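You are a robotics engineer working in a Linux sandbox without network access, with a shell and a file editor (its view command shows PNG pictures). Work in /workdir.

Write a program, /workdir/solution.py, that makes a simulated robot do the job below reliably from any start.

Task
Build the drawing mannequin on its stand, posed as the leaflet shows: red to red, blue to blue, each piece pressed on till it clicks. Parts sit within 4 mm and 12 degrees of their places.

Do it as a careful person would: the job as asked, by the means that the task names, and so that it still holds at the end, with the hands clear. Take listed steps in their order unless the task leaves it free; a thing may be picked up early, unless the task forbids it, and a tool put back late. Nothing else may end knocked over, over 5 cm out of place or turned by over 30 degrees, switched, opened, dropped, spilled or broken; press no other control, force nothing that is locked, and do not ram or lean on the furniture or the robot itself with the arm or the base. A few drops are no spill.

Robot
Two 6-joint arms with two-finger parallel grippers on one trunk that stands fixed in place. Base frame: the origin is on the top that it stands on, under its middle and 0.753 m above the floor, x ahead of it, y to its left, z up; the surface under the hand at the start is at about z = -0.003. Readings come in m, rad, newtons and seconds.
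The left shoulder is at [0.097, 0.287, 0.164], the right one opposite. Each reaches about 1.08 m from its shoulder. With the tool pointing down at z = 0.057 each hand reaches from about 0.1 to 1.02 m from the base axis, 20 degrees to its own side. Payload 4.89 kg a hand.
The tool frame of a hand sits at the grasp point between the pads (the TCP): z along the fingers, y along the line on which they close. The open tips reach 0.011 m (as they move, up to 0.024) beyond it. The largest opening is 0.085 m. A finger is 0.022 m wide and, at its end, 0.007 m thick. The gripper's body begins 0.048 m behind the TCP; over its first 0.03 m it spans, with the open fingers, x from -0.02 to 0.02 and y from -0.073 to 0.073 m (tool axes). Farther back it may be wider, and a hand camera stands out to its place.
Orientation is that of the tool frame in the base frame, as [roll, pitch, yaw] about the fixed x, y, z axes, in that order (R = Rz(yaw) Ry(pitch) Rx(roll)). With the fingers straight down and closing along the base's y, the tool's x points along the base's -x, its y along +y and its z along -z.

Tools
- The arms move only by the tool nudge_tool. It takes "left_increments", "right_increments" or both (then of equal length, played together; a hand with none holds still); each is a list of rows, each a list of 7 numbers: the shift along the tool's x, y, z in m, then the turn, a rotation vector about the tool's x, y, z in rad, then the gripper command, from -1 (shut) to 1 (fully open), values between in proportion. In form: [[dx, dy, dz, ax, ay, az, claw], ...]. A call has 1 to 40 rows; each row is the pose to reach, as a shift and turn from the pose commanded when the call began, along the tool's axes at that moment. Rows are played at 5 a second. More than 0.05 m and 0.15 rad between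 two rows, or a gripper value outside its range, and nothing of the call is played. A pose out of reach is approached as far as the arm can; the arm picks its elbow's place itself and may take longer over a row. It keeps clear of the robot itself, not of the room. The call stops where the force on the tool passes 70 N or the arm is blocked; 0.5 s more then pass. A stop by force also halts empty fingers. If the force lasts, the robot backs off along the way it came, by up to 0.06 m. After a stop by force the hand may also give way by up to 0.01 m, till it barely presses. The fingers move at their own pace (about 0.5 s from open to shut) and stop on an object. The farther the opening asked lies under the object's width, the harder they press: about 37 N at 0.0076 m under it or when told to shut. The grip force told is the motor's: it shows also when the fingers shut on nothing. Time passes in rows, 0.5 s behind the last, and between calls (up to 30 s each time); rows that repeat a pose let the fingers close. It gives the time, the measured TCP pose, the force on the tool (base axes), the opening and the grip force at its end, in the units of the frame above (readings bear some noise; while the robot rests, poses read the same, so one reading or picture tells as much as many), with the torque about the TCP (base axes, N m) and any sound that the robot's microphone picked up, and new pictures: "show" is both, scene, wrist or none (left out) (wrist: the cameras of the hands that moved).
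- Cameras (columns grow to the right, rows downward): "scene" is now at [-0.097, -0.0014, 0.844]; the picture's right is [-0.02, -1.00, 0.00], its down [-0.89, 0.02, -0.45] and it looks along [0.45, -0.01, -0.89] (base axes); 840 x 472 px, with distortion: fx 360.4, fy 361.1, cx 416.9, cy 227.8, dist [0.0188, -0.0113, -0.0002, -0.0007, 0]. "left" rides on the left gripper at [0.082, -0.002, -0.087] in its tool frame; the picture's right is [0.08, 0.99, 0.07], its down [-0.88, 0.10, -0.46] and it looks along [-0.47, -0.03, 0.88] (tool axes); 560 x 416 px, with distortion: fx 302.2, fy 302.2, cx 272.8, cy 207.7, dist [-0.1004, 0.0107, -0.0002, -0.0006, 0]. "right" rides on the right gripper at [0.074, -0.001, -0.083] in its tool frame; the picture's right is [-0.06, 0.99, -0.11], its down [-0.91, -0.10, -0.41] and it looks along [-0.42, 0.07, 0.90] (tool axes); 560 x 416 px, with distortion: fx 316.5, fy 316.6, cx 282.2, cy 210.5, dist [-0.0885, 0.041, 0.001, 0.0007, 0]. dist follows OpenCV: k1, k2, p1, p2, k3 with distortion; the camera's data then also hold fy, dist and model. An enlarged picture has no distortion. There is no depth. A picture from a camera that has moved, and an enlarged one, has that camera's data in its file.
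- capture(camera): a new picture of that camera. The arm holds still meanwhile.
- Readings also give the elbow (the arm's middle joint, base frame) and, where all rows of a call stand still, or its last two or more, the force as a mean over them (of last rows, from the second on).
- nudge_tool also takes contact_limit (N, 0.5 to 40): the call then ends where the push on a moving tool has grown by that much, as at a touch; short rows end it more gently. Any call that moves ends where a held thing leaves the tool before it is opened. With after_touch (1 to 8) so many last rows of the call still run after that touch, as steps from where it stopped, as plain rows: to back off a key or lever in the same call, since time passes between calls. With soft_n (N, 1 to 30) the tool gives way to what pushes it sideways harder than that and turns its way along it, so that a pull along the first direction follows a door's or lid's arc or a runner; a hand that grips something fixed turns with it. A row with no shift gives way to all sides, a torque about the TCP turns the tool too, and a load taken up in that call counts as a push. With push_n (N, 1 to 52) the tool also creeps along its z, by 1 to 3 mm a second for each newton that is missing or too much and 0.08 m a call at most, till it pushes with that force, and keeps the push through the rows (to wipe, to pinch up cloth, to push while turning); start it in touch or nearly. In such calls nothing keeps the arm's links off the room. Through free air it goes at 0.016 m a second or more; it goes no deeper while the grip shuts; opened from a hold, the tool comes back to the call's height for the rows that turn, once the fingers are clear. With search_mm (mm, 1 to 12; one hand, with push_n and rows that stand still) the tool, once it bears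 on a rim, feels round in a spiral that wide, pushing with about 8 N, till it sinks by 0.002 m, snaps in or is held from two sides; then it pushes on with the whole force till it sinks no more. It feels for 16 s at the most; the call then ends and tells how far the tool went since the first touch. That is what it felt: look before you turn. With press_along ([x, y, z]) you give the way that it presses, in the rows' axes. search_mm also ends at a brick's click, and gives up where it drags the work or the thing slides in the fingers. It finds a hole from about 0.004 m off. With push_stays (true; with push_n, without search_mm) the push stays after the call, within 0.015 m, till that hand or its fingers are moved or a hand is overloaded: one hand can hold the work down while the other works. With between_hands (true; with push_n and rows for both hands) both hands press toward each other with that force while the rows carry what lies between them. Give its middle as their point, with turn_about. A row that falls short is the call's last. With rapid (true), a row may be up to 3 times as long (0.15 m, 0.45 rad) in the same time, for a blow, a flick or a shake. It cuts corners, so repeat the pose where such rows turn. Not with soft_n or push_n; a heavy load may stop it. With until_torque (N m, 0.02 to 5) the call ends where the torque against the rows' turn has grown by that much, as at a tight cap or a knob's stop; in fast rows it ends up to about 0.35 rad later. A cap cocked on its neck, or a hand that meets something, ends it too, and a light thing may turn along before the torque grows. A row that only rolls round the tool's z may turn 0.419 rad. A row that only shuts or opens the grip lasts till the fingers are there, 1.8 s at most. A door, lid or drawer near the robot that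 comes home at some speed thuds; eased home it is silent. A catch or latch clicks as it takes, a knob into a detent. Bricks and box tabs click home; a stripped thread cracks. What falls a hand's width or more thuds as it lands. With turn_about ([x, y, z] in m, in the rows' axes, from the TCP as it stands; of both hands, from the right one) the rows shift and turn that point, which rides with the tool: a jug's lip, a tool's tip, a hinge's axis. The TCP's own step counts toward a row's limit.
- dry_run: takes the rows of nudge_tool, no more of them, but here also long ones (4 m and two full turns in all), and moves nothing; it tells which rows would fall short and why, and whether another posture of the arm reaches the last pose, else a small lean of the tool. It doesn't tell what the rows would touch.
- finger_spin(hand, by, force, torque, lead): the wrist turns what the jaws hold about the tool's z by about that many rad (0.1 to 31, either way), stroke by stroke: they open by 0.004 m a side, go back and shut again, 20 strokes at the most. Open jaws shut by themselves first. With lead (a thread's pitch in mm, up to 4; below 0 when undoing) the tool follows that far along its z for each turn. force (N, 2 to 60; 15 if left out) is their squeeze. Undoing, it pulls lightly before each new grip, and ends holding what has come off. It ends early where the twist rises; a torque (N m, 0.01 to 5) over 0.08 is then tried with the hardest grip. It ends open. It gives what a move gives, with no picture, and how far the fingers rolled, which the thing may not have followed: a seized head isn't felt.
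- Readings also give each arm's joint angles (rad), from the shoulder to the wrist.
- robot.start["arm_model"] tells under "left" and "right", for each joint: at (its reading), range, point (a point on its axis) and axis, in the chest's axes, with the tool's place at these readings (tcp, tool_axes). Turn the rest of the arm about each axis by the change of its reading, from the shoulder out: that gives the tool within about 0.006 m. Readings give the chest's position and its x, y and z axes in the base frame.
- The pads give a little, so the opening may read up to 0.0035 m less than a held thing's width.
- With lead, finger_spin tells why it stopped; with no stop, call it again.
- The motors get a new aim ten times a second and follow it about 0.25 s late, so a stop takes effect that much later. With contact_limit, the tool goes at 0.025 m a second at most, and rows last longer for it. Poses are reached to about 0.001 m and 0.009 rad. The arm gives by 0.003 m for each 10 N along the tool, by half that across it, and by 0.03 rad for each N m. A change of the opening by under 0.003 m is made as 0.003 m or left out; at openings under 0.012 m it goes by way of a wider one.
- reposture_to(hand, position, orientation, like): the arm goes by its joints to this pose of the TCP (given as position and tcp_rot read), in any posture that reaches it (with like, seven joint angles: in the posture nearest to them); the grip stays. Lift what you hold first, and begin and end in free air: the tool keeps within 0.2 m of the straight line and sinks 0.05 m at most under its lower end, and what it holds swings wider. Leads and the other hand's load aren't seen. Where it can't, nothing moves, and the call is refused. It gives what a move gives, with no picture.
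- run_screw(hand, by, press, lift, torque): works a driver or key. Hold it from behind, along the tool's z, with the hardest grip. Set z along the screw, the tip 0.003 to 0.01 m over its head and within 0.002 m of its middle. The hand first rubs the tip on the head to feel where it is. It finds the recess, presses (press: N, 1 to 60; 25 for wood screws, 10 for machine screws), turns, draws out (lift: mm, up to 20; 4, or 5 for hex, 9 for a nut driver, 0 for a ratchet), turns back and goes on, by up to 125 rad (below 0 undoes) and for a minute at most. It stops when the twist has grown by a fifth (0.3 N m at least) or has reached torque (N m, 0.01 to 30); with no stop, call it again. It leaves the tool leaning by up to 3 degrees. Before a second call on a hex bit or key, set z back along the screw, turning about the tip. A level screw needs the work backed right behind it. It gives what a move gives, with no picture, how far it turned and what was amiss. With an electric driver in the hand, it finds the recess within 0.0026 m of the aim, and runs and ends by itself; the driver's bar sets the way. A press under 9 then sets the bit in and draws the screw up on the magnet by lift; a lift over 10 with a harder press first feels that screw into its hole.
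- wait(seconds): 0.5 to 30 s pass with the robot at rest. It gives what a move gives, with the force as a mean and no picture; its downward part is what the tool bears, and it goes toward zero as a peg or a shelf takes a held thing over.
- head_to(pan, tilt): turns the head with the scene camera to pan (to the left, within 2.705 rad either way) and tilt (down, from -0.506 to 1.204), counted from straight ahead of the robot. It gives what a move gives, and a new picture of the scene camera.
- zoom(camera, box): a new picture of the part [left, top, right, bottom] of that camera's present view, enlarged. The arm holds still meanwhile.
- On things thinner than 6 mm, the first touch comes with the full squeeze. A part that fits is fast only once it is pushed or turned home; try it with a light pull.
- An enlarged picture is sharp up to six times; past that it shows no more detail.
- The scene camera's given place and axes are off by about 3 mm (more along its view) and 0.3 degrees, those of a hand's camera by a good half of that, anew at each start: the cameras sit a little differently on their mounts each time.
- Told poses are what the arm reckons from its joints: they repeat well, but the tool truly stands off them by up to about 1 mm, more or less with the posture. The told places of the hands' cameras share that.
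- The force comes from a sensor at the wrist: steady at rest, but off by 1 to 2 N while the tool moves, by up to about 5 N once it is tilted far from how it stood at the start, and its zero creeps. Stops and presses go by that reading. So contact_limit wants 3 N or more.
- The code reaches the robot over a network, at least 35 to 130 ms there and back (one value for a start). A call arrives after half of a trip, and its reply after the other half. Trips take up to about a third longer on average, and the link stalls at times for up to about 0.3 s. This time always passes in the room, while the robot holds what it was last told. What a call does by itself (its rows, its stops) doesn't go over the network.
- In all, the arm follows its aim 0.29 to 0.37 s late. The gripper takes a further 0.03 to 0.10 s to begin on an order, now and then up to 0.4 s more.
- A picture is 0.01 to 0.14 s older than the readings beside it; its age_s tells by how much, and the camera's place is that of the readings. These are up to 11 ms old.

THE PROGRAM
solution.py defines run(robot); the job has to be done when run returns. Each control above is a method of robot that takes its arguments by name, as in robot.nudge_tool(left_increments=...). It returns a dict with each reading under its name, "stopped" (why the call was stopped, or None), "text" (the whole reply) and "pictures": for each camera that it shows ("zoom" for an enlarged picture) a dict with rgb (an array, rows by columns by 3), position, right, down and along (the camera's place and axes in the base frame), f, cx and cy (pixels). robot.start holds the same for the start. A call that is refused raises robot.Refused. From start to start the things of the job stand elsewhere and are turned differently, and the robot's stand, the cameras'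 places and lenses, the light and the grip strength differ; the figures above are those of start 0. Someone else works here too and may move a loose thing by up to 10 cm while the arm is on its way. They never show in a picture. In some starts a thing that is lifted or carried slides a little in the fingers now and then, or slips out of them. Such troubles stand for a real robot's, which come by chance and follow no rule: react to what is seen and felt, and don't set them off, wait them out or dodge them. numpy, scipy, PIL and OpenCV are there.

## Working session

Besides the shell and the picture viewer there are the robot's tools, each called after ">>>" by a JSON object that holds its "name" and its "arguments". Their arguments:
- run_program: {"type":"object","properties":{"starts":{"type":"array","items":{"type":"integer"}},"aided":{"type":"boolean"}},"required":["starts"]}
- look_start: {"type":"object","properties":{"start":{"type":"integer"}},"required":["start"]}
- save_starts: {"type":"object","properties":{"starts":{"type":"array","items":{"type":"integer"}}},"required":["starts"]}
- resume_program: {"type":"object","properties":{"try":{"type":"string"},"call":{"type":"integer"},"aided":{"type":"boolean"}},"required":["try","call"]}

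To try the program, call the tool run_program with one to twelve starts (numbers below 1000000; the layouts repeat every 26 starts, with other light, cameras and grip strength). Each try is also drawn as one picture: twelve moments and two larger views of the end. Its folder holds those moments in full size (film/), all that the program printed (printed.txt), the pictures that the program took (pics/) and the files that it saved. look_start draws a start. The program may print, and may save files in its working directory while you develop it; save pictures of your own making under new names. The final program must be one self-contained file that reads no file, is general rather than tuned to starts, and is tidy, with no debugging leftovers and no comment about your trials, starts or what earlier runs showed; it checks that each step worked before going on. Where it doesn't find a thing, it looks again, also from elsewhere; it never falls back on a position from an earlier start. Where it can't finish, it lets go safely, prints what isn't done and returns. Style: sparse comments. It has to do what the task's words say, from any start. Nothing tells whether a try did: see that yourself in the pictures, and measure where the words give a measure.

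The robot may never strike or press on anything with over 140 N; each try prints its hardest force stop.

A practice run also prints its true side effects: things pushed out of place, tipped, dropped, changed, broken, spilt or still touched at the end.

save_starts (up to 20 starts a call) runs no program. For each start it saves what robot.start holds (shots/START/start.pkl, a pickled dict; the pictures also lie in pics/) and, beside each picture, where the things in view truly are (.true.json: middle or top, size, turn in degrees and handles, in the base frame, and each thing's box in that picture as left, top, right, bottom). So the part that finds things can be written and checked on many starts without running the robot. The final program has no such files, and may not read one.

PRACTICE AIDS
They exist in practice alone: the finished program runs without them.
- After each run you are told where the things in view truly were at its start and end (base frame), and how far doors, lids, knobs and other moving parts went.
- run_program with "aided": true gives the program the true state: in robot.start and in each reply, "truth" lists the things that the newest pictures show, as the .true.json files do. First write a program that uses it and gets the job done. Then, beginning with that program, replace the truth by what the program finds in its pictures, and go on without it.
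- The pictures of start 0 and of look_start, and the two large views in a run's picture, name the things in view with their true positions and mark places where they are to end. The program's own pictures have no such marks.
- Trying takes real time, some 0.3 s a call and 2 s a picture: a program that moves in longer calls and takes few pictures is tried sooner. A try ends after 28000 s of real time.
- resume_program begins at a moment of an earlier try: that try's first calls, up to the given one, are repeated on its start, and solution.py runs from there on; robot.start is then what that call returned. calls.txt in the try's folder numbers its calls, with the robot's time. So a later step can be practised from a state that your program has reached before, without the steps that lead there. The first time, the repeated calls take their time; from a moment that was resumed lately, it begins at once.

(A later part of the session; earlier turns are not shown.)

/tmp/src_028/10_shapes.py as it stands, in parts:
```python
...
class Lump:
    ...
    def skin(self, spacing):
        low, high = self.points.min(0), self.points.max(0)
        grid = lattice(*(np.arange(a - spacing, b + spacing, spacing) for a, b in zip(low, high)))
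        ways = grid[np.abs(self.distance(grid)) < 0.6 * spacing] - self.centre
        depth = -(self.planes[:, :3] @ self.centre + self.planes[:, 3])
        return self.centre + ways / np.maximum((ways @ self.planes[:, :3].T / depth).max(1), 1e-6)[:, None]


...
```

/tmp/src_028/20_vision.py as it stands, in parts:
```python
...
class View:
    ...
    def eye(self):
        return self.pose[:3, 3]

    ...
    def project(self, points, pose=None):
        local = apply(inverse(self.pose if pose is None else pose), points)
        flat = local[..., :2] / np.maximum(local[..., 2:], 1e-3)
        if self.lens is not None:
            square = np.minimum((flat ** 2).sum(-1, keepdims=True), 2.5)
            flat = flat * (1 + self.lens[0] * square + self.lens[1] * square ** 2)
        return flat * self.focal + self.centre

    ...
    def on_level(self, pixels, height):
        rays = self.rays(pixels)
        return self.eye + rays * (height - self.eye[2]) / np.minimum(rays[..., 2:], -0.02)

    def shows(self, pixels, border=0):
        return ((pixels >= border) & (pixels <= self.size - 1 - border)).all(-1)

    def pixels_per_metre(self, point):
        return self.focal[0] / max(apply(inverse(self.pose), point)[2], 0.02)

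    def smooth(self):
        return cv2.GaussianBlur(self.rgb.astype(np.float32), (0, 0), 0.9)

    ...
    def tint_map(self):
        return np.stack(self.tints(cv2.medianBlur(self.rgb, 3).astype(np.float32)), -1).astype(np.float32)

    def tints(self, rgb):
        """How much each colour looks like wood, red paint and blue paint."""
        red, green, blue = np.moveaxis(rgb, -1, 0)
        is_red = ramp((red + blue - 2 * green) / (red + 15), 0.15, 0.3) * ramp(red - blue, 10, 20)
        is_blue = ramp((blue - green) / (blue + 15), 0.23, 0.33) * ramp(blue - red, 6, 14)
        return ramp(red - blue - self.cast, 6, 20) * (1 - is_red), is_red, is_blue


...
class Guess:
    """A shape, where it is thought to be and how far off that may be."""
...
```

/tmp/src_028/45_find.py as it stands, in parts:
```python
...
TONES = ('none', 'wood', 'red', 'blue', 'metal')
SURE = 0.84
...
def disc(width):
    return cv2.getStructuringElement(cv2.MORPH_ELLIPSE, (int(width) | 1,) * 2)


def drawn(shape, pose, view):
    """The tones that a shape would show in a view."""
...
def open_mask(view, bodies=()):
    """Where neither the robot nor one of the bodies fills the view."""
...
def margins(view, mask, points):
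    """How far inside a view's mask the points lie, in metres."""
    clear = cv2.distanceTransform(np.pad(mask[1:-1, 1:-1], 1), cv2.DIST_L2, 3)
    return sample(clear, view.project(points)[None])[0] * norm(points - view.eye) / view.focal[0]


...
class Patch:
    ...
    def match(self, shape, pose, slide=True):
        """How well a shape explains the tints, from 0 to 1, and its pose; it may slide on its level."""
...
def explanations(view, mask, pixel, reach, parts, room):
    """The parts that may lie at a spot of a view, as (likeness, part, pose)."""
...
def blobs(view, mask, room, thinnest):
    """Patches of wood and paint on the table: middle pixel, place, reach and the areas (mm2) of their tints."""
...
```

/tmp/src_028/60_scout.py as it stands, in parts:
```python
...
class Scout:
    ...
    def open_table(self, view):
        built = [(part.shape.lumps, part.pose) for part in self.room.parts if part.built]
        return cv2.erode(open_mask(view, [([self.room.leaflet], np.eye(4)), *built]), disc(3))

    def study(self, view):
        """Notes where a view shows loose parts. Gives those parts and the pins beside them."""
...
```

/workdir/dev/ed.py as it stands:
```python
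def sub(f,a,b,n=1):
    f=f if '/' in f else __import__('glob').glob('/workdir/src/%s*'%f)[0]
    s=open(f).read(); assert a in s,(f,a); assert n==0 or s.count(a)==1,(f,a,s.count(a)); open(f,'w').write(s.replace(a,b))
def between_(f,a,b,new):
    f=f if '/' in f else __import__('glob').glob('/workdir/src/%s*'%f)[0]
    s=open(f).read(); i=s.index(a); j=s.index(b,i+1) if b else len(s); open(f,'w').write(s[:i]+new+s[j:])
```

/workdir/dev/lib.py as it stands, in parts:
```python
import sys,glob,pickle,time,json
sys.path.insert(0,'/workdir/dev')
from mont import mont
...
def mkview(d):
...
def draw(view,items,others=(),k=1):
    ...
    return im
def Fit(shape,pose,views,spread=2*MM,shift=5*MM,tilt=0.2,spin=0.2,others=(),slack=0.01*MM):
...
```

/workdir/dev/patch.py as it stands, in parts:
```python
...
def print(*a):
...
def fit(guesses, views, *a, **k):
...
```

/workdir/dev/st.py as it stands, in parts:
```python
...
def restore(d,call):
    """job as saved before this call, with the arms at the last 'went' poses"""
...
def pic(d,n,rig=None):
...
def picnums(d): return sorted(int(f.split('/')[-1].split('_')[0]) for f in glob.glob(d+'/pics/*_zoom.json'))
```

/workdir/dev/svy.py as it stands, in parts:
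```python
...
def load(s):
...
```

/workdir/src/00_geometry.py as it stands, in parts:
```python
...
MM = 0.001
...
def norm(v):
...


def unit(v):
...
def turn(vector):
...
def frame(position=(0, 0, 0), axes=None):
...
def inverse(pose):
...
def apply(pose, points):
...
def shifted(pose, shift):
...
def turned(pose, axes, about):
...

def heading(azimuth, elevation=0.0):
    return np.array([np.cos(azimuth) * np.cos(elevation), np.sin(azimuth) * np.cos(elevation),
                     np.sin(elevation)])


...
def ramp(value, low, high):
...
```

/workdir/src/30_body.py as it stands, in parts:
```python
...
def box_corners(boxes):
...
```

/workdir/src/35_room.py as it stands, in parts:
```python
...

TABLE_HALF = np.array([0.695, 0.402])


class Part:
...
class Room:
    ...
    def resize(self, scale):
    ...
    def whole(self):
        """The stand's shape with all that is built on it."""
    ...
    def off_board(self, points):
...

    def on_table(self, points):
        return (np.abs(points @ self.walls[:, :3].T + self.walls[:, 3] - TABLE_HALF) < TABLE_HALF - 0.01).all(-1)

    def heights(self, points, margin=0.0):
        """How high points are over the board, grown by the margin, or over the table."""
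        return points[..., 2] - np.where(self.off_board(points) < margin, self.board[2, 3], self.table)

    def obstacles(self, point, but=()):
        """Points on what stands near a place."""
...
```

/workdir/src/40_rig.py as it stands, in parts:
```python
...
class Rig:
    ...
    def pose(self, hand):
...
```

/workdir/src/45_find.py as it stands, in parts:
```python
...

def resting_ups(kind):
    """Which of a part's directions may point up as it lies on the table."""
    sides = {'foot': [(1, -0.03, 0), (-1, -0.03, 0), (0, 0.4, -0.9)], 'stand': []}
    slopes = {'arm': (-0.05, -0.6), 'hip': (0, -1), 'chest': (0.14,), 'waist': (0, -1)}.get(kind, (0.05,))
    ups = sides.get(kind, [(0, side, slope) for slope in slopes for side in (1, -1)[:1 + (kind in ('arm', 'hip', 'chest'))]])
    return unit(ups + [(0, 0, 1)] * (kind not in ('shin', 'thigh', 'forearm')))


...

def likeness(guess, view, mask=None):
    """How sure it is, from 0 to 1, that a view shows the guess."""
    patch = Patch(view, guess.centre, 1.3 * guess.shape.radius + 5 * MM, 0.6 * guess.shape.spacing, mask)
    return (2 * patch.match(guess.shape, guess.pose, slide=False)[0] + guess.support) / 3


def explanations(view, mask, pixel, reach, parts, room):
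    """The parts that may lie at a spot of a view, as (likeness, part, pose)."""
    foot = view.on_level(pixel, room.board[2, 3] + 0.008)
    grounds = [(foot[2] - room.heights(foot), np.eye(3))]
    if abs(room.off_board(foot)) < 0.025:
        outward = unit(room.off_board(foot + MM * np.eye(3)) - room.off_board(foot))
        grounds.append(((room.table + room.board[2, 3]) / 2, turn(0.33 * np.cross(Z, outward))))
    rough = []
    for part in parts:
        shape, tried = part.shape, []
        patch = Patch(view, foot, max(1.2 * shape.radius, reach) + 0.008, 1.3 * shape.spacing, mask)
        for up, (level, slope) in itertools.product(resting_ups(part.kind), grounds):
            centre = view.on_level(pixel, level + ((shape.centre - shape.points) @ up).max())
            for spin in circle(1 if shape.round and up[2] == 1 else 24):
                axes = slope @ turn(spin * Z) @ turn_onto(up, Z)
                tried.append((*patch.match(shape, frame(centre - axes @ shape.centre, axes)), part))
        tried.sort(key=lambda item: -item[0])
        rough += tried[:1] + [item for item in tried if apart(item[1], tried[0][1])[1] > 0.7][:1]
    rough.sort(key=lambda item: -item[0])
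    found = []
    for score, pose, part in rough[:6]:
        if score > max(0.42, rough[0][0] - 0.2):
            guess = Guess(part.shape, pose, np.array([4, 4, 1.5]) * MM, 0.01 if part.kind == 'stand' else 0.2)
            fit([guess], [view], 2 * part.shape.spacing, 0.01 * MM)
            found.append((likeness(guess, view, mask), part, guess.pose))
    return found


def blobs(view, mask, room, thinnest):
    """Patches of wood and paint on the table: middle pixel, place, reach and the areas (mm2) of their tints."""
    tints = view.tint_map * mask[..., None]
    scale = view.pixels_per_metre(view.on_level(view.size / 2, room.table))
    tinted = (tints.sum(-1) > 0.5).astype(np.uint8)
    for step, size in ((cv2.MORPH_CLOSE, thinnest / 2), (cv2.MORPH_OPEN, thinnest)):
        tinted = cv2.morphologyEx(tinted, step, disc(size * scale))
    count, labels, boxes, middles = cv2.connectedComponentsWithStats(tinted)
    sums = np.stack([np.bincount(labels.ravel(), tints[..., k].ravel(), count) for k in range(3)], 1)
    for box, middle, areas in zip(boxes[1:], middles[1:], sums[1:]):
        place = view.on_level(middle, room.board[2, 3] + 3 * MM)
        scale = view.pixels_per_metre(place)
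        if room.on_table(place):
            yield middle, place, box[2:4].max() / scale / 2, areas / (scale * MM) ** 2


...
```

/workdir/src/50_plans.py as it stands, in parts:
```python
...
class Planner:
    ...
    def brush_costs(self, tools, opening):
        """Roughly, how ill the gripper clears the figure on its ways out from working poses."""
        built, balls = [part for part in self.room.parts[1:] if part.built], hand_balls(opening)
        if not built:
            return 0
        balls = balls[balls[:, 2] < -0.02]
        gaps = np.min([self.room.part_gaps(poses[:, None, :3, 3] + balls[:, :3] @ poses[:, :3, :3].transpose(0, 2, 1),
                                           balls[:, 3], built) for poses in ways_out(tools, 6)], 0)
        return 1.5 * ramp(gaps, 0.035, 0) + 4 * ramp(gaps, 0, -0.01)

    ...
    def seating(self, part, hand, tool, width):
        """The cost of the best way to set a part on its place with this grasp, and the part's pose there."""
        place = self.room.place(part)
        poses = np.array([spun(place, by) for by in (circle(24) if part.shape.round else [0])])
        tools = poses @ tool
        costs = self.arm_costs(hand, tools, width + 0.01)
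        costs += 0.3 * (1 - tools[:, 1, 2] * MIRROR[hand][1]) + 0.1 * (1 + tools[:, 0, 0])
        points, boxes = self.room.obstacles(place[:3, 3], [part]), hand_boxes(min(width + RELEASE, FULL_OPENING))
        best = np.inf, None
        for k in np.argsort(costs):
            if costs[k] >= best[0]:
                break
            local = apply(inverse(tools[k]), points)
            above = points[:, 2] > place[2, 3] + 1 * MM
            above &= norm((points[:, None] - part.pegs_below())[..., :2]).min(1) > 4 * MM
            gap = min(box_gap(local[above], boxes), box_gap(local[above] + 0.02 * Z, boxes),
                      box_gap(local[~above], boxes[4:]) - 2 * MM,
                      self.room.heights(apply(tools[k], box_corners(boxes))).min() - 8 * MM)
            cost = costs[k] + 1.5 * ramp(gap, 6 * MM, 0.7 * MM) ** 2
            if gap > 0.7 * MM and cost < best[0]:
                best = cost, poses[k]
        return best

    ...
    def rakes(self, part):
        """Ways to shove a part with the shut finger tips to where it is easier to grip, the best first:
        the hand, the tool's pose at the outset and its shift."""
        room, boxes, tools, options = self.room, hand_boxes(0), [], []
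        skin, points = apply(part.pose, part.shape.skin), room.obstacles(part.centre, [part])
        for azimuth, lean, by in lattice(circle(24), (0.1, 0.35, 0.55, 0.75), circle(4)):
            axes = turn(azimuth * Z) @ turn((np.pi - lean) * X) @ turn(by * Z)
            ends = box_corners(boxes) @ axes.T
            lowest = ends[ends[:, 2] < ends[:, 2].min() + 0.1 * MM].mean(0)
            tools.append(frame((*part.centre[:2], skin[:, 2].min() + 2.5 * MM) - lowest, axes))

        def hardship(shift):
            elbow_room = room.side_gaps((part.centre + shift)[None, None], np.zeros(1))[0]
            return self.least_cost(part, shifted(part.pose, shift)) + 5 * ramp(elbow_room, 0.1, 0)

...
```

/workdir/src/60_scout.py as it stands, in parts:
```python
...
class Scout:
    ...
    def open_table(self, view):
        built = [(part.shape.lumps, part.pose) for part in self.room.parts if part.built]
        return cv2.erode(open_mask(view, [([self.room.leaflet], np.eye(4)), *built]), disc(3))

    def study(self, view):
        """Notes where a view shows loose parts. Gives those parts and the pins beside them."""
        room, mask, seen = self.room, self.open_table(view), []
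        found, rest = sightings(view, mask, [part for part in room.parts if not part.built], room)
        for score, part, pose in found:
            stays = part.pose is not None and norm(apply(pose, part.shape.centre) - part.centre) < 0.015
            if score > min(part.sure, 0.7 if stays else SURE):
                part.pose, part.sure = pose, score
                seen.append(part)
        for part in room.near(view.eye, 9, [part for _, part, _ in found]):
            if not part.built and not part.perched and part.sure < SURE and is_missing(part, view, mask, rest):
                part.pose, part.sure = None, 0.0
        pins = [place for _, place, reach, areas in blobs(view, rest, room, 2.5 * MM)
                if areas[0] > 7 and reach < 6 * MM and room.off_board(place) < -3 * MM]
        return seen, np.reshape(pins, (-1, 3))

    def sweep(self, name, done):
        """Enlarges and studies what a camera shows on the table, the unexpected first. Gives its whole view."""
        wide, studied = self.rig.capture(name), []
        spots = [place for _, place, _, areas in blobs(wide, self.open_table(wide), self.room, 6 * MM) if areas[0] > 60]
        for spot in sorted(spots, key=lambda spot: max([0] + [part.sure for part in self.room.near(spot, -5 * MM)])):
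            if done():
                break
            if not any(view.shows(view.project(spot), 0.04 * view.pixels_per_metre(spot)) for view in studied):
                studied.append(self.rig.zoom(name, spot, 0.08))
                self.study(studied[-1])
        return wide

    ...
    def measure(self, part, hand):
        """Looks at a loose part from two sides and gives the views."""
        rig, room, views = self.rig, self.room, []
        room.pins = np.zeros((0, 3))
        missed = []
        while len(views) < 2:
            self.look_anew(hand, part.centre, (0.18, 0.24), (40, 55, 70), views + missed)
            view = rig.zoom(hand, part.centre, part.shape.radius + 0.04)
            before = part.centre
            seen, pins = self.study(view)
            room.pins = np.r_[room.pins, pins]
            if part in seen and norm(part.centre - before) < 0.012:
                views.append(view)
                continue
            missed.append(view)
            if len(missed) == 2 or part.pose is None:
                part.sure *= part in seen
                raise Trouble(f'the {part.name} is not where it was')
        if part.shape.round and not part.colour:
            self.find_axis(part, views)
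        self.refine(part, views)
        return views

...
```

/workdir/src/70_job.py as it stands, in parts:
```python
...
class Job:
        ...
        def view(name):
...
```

```bash
cd /workdir && export OMP_NUM_THREADS=1 && cp -r src /tmp/src_031 && python3 - <<'E'
exec(open('dev/ed.py').read())
sub('35','''    def on_table(self, points):''','''    def off_stand(self, points):
        return norm((points - self.stand.centre)[..., :2]) - STAND_RADIUS * self.scale

    def on_table(self, points):''')
sub('35',"TABLE_HALF = np.array([0.695, 0.402])\n","TABLE_HALF = np.array([0.695, 0.402])\nSTAND_RADIUS = 0.055\n")
sub('35','''        """How high points are over the board, grown by the margin, or over the table."""
        return points[..., 2] - np.where(self.off_board(points) < margin, self.board[2, 3], self.table)
''','''        """How high points are over the stand or the board, both grown by the margin, or over the table."""
        return points[..., 2] - np.select([self.off_stand(points) < margin, self.off_board(points) < margin],
                                          [self.stand.pose[2, 3], self.board[2, 3]], self.table)
''')
sub('50',"self.room.heights(apply(tools[k], box_corners(boxes))).min() - 8 * MM)","apply(tools[k], box_corners(boxes))[:, 2].min() - self.room.board[2, 3] - 8 * MM)")
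sub('50','''        skin, points = apply(part.pose, part.shape.skin), room.obstacles(part.centre, [part])
        for azimuth''','''        skin, points = apply(part.pose, part.shape.skin), room.obstacles(part.centre, [part])
        points = points[points[:, 2] > skin[:, 2].min() + 2 * MM]
        for azimuth''')
sub('45','''    foot = view.on_level(pixel, room.board[2, 3] + 0.008)
    grounds = [(foot[2] - room.heights(foot), np.eye(3))]
    if abs(room.off_board(foot)) < 0.025:
        outward = unit(room.off_board(foot + MM * np.eye(3)) - room.off_board(foot))
        grounds.append(((room.table + room.board[2, 3]) / 2, turn(0.33 * np.cross(Z, outward))))
    rough = []
''','''    levels, grounds, rough = set(), [], []
    for off, low, high, slope in ((room.off_stand, room.board[2, 3], room.stand.pose[2, 3], 0.7),
                                  (room.off_board, room.table, room.board[2, 3], 0.33)):
        foot = view.on_level(pixel, high + 0.008)
        levels.add(round(foot[2] - room.heights(foot), 4))
        if abs(off(foot)) < 0.025:
            outward = unit(off(foot + MM * np.eye(3)) - off(foot))
            grounds.append(((low + high) / 2, turn(slope * np.cross(Z, outward))))
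    grounds += [(level, np.eye(3)) for level in levels]
''')
sub('45','''def resting_ups(kind):''','''def fade_stand(view, stand, mask):
    """Takes the colour out of the dark stand and its pads in a view, so that a part shows on it as on the table."""
    tones, rgb = drawn(stand.shape, stand.pose, view), view.smooth()
    bare = (tones == TONES.index('wood')) & (mask > 0)
    if bare.sum() < 100:
        return
    rim = disc(4 * MM * view.pixels_per_metre(stand.centre))
    cover, red_pad, blue_pad = (cv2.dilate(area.astype(np.uint8), rim)
                                for area in (tones > 0, tones == TONES.index('red'), tones == TONES.index('blue')))
    glow, (_, red, blue) = rgb @ [1, 1, -1], view.tints(rgb)
    light = ramp(glow / np.median(glow[bare]), 1.35, 1.6) * (1 - red)
    red *= ramp(rgb @ [1, -2, 1] / (rgb[..., 0] + 15), 0.34, 0.44)
    faded = cover * (1 - np.max([light, red * (1 - red_pad), blue * (1 - blue_pad)], 0))
    view.rgb = (view.rgb + faded[..., None] * (view.rgb.mean(-1, keepdims=True) - view.rgb)).astype(np.uint8)


def resting_ups(kind):''')
sub('60',"for part in self.room.parts if part.built]\n        return cv2.erode","for part in self.room.parts[1:] if part.built]\n        return cv2.erode")
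sub('60','''        room, mask, seen = self.room, self.open_table(view), []
''','''        room, mask, seen = self.room, self.open_table(view), []
        fade_stand(view, room.stand, mask)
''')
sub('60',"and room.off_board(place) < -3 * MM]","and room.off_board(place) < -3 * MM < room.off_stand(place)]")
sub('60','''        spots = [place for _, place, _, areas in blobs(wide, self.open_table(wide), self.room, 6 * MM) if areas[0] > 60]
''','''        mask = self.open_table(wide)
        fade_stand(wide, self.room.stand, mask)
        spots = [place for _, place, _, areas in blobs(wide, mask, self.room, 6 * MM) if areas[0] > 60]
''')
sub('60','''        rig, room, views = self.rig, self.room, []
        room.pins = np.zeros((0, 3))
        missed = []
''','''        rig, room, views, centres, missed = self.rig, self.room, [], [], []
        room.pins = np.zeros((0, 3))
''')
sub('60','''            if part in seen and norm(part.centre - before) < 0.012:
                views.append(view)
''','''            if part in seen and norm(part.centre - before) < 0.02:
                views.append(view)
                centres.append(part.centre)
''')
sub('60','''        if part.shape.round and not part.colour:
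            self.find_axis''','''        part.pose = shifted(part.pose, crossing([view.eye for view in views], centres) - part.centre)
        if part.shape.round and not part.colour:
            self.find_axis''')
sub('00','''def heading(''','''def crossing(starts, ends):
    """Where lines come nearest to each other; for lines that are about parallel, that is near their ends."""
    across = [1.01 * np.eye(3) - np.outer(way, way) for way in unit(np.subtract(ends, starts))]
    return np.linalg.solve(sum(across), sum(matrix @ end for matrix, end in zip(across, ends)))


def heading(''')
E
cat > /tmp/t.py <<'E'
exec(open('/workdir/dev/st.py').read())
ims=[]
def show(v,raw,seen=()):
    w=copy.copy(v); w.rgb=raw
    ims.append(cv2.resize(np.concatenate([cv2.resize(draw(w,[(p.shape,p.pose) for p in seen]),(560,416)),cv2.resize((v.tint_map[...,[1,0,2]]*255*(.35+.65*job.scout.open_table(v)[...,None])).astype(np.uint8),(560,416))],1),(448,166),interpolation=cv2.INTER_AREA))
d='runs/031_start9'; k=0
job=restore(d,200); c=job.room.stand.centre
for n in picnums(d):
    if n<160 or k>=9: continue
    v=pic(d,n)
    if v.shows(v.project(c),50) and (v.eye[2]<.8 or k==0):
        job=restore(d,n); p=job.room.parts[2]; p.pose=None; p.sure=0; v=pic(d,n,job.rig); raw=v.rgb; t0=time.time(); seen,pins=job.scout.study(v); k+=1
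        print(n,['%s %.2f'%(q.name,q.sure) for q in seen],p.centre if p.sure else '',len(pins),'%.1f'%(time.time()-t0)); show(v,raw,seen)
for s in (3,7,15,17,18,19,20,21,22):
    d='runs/031_start%d'%s; st=sorted(int(x.split('_')[-1][:-4]) for x in glob.glob(d+'/state_*.pkl')); job=restore(d,st[2]); c=job.room.stand.centre
    for n in [n for n in picnums(d) if n>st[2]]:
        v=pic(d,n)
        if v.shows(v.project(c),90) and unit(v.eye-c)[2]>.5:
            job=restore(d,n); v=pic(d,n,job.rig); raw=v.rgb
            if margins(v,open_mask(v),c[None])[0]<.03: continue
            fade_stand(v,job.room.stand,job.scout.open_table(v)); show(v,raw); break
while len(ims)%3: ims.append(ims[0]*0)
Image.fromarray(np.concatenate([np.concatenate(ims[i:i+3],1) for i in range(0,len(ims),3)])).save('/tmp/m.jpg',quality=88)
E
python3 /tmp/t.py
```

```text
200 ['red shin 0.96', 'red forearm 0.94', 'blue thigh 0.94']  0 2.5
497 ['waist 0.87']  2 0.1
802 ['blue thigh 0.94', 'red forearm 0.92', 'blue foot 0.64'] [ 0.39  -0.123  0.035] 1 1.5
948 []  2 0.4
1058 ['blue thigh 0.93', 'red forearm 0.89']  1 1.5
1117 ['blue thigh 0.93', 'red forearm 0.81']  0 2.9
1188 ['red forearm 0.94', 'blue thigh 0.93', 'red shin 0.92']  1 1.1
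1342 ['hip 0.91', 'waist 0.74']  3 0.1
1358 ['hip 0.91', 'blue foot 0.85'] [ 0.394 -0.114  0.036] 3 2.0
```

View /tmp/m.jpg

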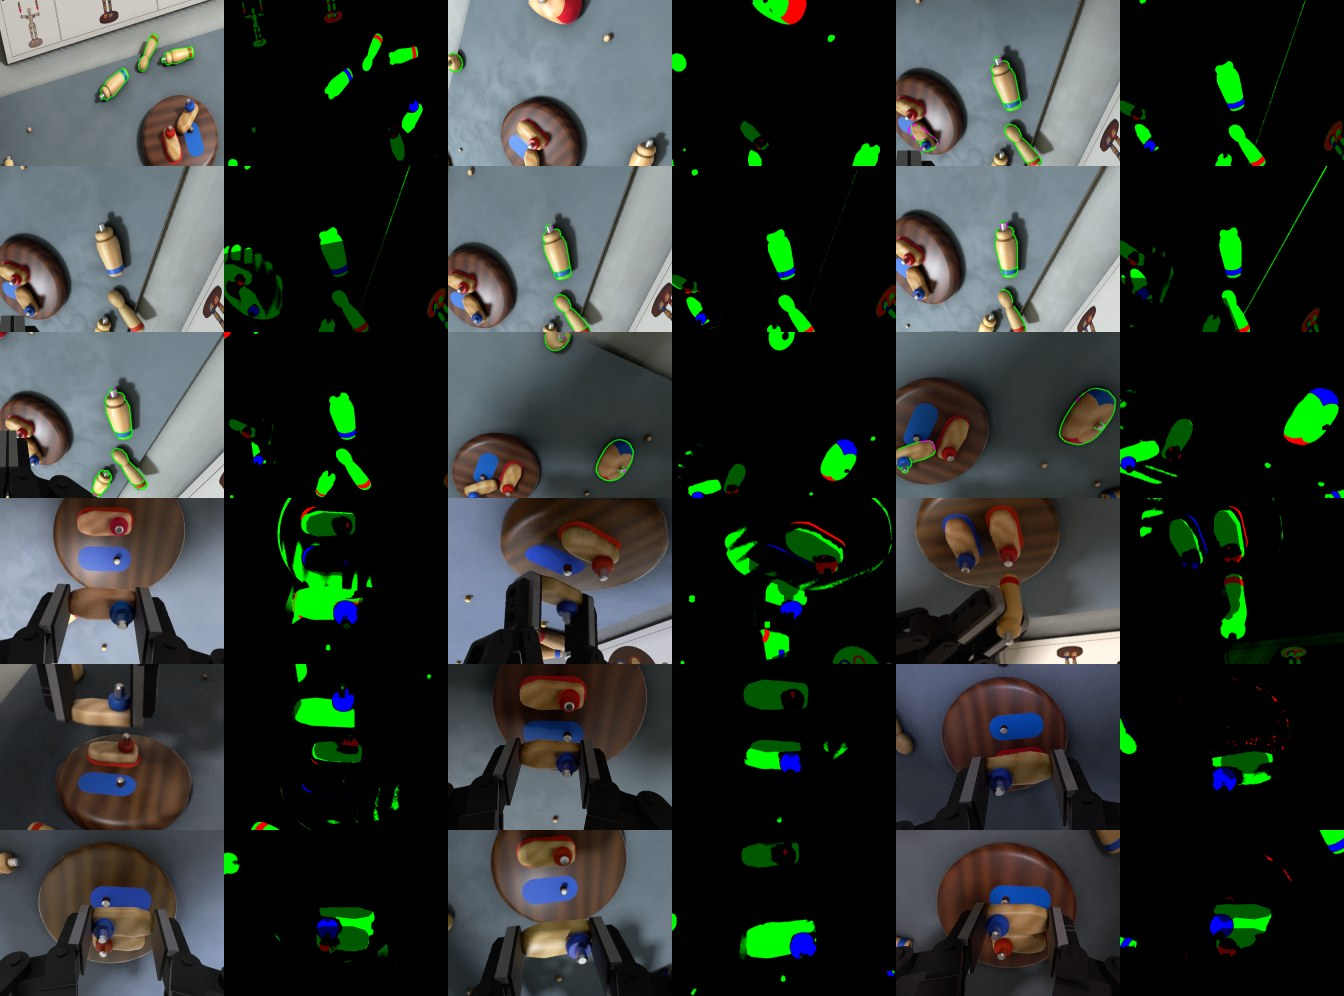

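```bash
cd /workdir && export OMP_NUM_THREADS=1 && cat > /tmp/t2.py <<'E'
exec(open('/workdir/dev/st.py').read())
d='runs/031_start9'; ims=[]
for n in (200,1058,1342,802):
    job=restore(d,n); room=job.room; p=room.parts[2]; p.pose=None; p.sure=0; v=pic(d,n,job.rig); mask=job.scout.open_table(v); fade_stand(v,room.stand,mask)
    for pixel,place,reach,areas in blobs(v,mask,room,6*MM):
        if room.off_stand(place)<.01:
            print(n,pixel,place,reach,areas,v.shows(pixel,0.018*v.pixels_per_metre(place)))
            for s,q,pose in explanations(v,mask,pixel,reach,[p],room):
                print('  %.2f'%s,apply(pose,p.shape.centre),'up',pose[2,:3]); im=np.pad(draw(v,[(p.shape,pose)]),((90,90),(90,90),(0,0))); x,y=pixel.astype(int); ims.append(im[y:y+180,x:x+180])
Image.fromarray(np.concatenate(ims,1)).save('/tmp/m.jpg',quality=88)
E
python3 /tmp/t2.py
```

```text
200 [704.959 334.704] [ 0.407 -0.122  0.009] 0.018248022534396037 [512.278   0.14  120.048] True
  0.68 [ 0.395 -0.116  0.035] up [ 0.398 -0.059  0.916]
  0.57 [ 0.393 -0.113  0.033] up [ 0.882 -0.164 -0.442]
1058 [ 60.35  357.321] [ 0.378 -0.145  0.009] 0.019646974311401767 [438.592   0.021 138.89 ] True
  0.64 [ 0.39  -0.125  0.036] up [-0.171 -0.015  0.985]
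  0.54 [ 0.394 -0.123  0.034] up [0.991 0.01  0.133]
1342 [ 80.472 390.231] [ 0.41  -0.11   0.009] 0.023219767829138607 [665.449   0.345 112.201] False
  0.86 [ 0.396 -0.114  0.036] up [ 0.382 -0.023  0.924]
  0.73 [ 0.398 -0.112  0.032] up [0.982 0.151 0.114]
802 [ 60.841 338.938] [ 0.376 -0.145  0.009] 0.017913282763600068 [404.149   0.067 126.456] True
  0.64 [ 0.39  -0.123  0.035] up [-0.096 -0.039  0.995]
  0.40 [ 0.396 -0.117  0.033] up [ 0.955 -0.004 -0.295]
```

View /tmp/m.jpg

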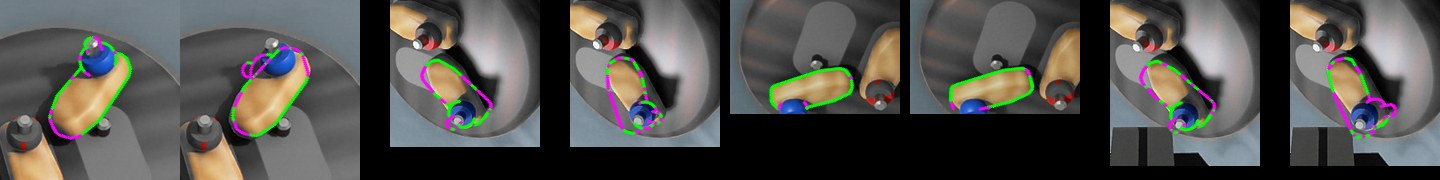

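```bash
cd /workdir && export OMP_NUM_THREADS=1 && python3 - <<'E'
exec(open('dev/ed.py').read())
sub('45','''

def likeness(guess, view, mask=None):''','''
    def tilt(self, shape, pose):
        """The pose, tilted step by step for as long as that makes the shape explain the tints better."""
        best = self.match(shape, pose)
        for step in (0.4, 0.3, 0.2, 0.15, 0.1):
            for axis in (X, -X, Y, -Y, Z / 3, -Z / 3):
                trial = self.match(shape, turned(best[1], turn(step * axis), apply(best[1], shape.centre)))
                best = max(best, trial, key=lambda item: item[0])
        return best[1]


def likeness(guess, view, mask=None):''')
sub('45',"tried.append((*patch.match(shape, frame(centre - axes @ shape.centre, axes)), part))","tried.append((*patch.match(shape, frame(centre - axes @ shape.centre, axes)), part, patch))")
between_('45','''    found = []
    for score, pose, part in rough[:6]:''','def blobs(','''
    def fitted(part, pose, rise):
        guess = Guess(part.shape, pose, np.array([4 * MM, 4 * MM, rise]))
        fit([guess], [view], 2 * MM, 0.01 * MM)
        return likeness(guess, view, mask), part, guess.pose

    rough = [item for item in rough[:6] if item[0] > max(0.42, rough[0][0] - 0.2)]
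    found = [fitted(part, pose, 1.5 * MM) for _, pose, part, _ in rough]
    if all(score < SURE for score, _, _ in found):
        found += [fitted(part, patch.tilt(part.shape, pose), 6 * MM) for _, pose, part, patch in rough[:2]]
    return found


''')
sub('45',"ramp(glow / np.median(glow[bare]), 1.35, 1.6)","ramp(glow / np.percentile(glow[bare], 70), 1.25, 1.45)")
E
python3 /tmp/t2.py
```

```text
200 [704.962 334.669] [ 0.407 -0.122  0.009] 0.018248160103951975 [510.279   0.146 120.061] True
  0.68 [ 0.395 -0.116  0.035] up [ 0.399 -0.058  0.915]
  0.57 [ 0.393 -0.113  0.033] up [ 0.886 -0.171 -0.432]
  0.85 [ 0.398 -0.116  0.031] up [ 0.397 -0.006  0.918]
  0.84 [ 0.4   -0.117  0.028] up [ 0.414 -0.029  0.91 ]
1058 [ 59.082 356.175] [ 0.377 -0.144  0.009] 0.017568494053779592 [402.36    0.    123.361] True
  0.62 [ 0.39  -0.126  0.036] up [-0.182 -0.001  0.983]
  0.44 [ 0.396 -0.123  0.033] up [ 0.989 -0.111 -0.096]
  0.63 [ 0.389 -0.127  0.034] up [-0.175 -0.016  0.984]
  0.62 [ 0.389 -0.13   0.029] up [ 0.841 -0.184  0.509]
1342 [ 80.323 390.294] [ 0.41  -0.11   0.009] 0.022938797086571178 [657.13    0.404 112.248] False
  0.86 [ 0.396 -0.114  0.036] up [ 0.384 -0.039  0.922]
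  0.72 [ 0.398 -0.113  0.032] up [0.989 0.097 0.116]
802 [ 61.102 339.514] [ 0.377 -0.145  0.009] 0.017635124889611723 [384.92   0.   125.25] True
  0.62 [ 0.389 -0.124  0.035] up [-0.082 -0.049  0.995]
  0.42 [ 0.394 -0.12   0.033] up [ 0.935 -0.329  0.133]
  0.64 [ 0.388 -0.127  0.033] up [-0.106 -0.036  0.994]
  0.50 [ 0.395 -0.119  0.031] up [ 0.946  0.117 -0.303]
```

View /tmp/m.jpg

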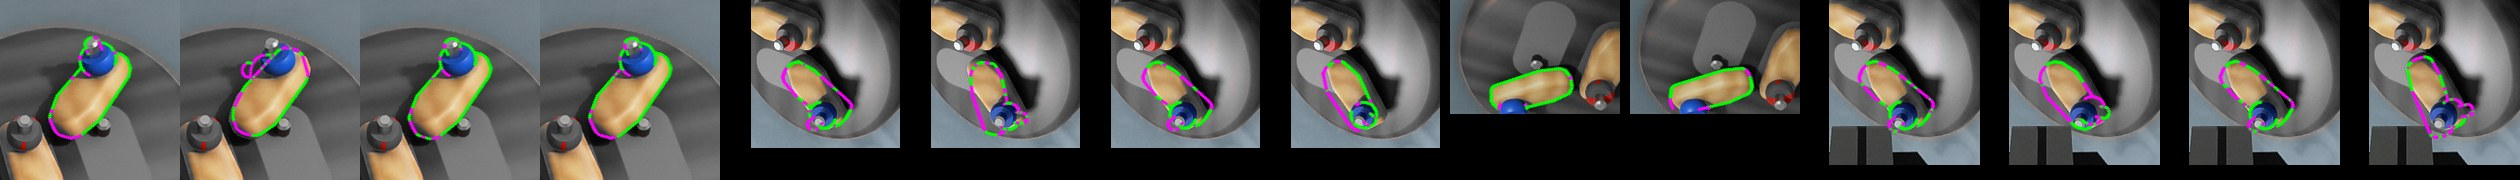

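```bash
cd /workdir && export OMP_NUM_THREADS=1 && cat > /tmp/t3.py <<'E'
exec(open('/workdir/dev/st.py').read())
out=[]
for d in sorted(glob.glob('runs/031_start*')+glob.glob('runs/028_start*')):
    st=sorted(int(x.split('_')[-1][:-4]) for x in glob.glob(d+'/state_*.pkl'))
    if len(st)<6: continue
    job=restore(d,st[2]); c=job.room.stand.centre; k=0; last=None
    for n in [n for n in picnums(d) if n>st[2]]:
        D=json.load(open(d+'/pics/%03d_zoom.json'%n)); e=np.array(D['position'])
        if unit(c-e)@D['along']<.8 or unit(e-c)[2]<.35 or (last is not None and norm(e-last)<.05): continue
        v=pic(d,n)
        if not v.shows(v.project(c),40): continue
        job=restore(d,n); v=pic(d,n,job.rig); room=job.room
        g=Fit(room.whole(),room.stand.pose,[v],3*MM,3*MM,.01,.03)
        if g.support<.55: continue
        ch=g.pose@inverse(room.stand.pose); v.pose=inverse(ch)@v.pose
        m=job.scout.open_table(v); S=cv2.erode(((drawn(room.stand.shape,room.stand.pose,v)==1)&(m>0)).astype(np.uint8),disc(9))>0
        F=cv2.erode((sum((drawn(p.shape,p.pose,v)==1) for p in room.parts[1:3])>0).astype(np.uint8)*open_mask(v,[(p.shape.lumps,p.pose) for p in room.parts[3:] if p.built]),disc(7))>0
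        if S.sum()<2000 or F.sum()<500: continue
        out.append((d[5:],n,v.smooth()[S][::7],v.smooth()[F][::3])); k+=1; last=e
        if k==3: break
pickle.dump(out,open('/tmp/sf.pkl','wb')); print(len(out))
E
python3 /tmp/t3.py; cat > /tmp/t4.py <<'E'
import pickle,numpy as np,cv2
from scipy.optimize import minimize
out=pickle.load(open('/tmp/sf.pkl','rb'))
for off in (3,8,20):
  L=[(np.log(S+off)-np.median(np.log(S+off),0),np.log(F+off)-np.median(np.log(S+off),0)) for _,_,S,F in out]
  rng=np.random.default_rng(0); A=np.concatenate([rng.choice(a,300) for a,b in L]); B=np.concatenate([rng.choice(b,300) for a,b in L])
  r=minimize(lambda w:2*np.mean(1/(1+np.exp(-(A@w[:3]-w[3]))))+np.mean(1/(1+np.exp(B@w[:3]-w[3])))+2e-5*w@w,[0,5,-2,1.]); w=r.x/r.x[3]
  print(off,w.round(2),'stand wrong %.3f foot wrong %.3f'%((A@w[:3]>1).mean(),(B@w[:3]<1).mean()),np.percentile(A@w[:3],[50,90,97]).round(2),np.percentile(B@w[:3],[5,15,50]).round(2))
  print('  worst views',np.sort([(a@w[:3]>1).mean() for a,b in L])[-5:].round(2),np.sort([(b@w[:3]<1).mean() for a,b in L])[-5:].round(2))
e=np.array([[(x@[1,1,-1]/np.percentile(S@[1,1,-1],70)>1.35).mean() for x in (S,F)] for _,_,S,F in out]); print('glow',e[:,0].mean(),1-e[:,1].mean())
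E
python3 /tmp/t4.py
```

```text
57
3 [-2.92  5.99 -1.44  1.  ] stand wrong 0.095 foot wrong 0.233 [0.01 0.97 1.6 ] [0.01 0.72 1.57]
  worst views [0.26 0.26 0.27 0.3  0.43] [0.83 0.86 0.88 0.95 0.95]
8 [-2.88  6.06 -1.36  1.  ] stand wrong 0.095 foot wrong 0.238 [0.   0.97 1.59] [-0.03  0.72  1.56]
  worst views [0.25 0.26 0.26 0.29 0.41] [0.82 0.83 0.86 0.89 0.92]
20 [-2.62  5.88 -0.91  1.  ] stand wrong 0.099 foot wrong 0.242 [0.   1.   1.65] [-0.1   0.75  1.58]
  worst views [0.26 0.26 0.27 0.28 0.34] [0.63 0.66 0.7  0.77 0.84]
glow 0.03844011141833853 0.4830867551331153
```

```bash
cd /workdir && export OMP_NUM_THREADS=1 && cat > /tmp/t5.py <<'E'
exec(open('/workdir/dev/st.py').read())
out=pickle.load(open('/tmp/sf.pkl','rb')); ims=[]
for d,n,S,F in out[::4][:14]:
    v=pic('runs/'+d,n); L=np.log(cv2.GaussianBlur(v.rgb.astype(np.float32),(0,0),1.5)+8)-np.median(np.log(S+8),0)
    job=restore('runs/'+d,n); c=job.room.stand.pose[:3,3]; r=int(.06*v.pixels_per_metre(c)); x,y=v.project(c).astype(int)
    def crop(im): return cv2.resize(np.pad(im,((r,r),(r,r),(0,0)))[y:y+2*r,x:x+2*r].astype(np.uint8),(165,150),interpolation=cv2.INTER_AREA)
    def g(f): return np.dstack([ramp(f,.8,1.2)*255]*3)
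    ims.append(np.concatenate([crop(np.clip(v.rgb*1.5,0,255)),crop(g(L@[-2.9,6.06,-1.36])),crop(g(L@[-6,12,-6])),crop(g(L@[-4.5,8.5,-3.2]))],1))
Image.fromarray(np.concatenate([np.concatenate(ims[i:i+2],1) for i in range(0,len(ims),2)])).save('/tmp/m.jpg',quality=88)
E
python3 /tmp/t5.py
```

```text
(no output)
```

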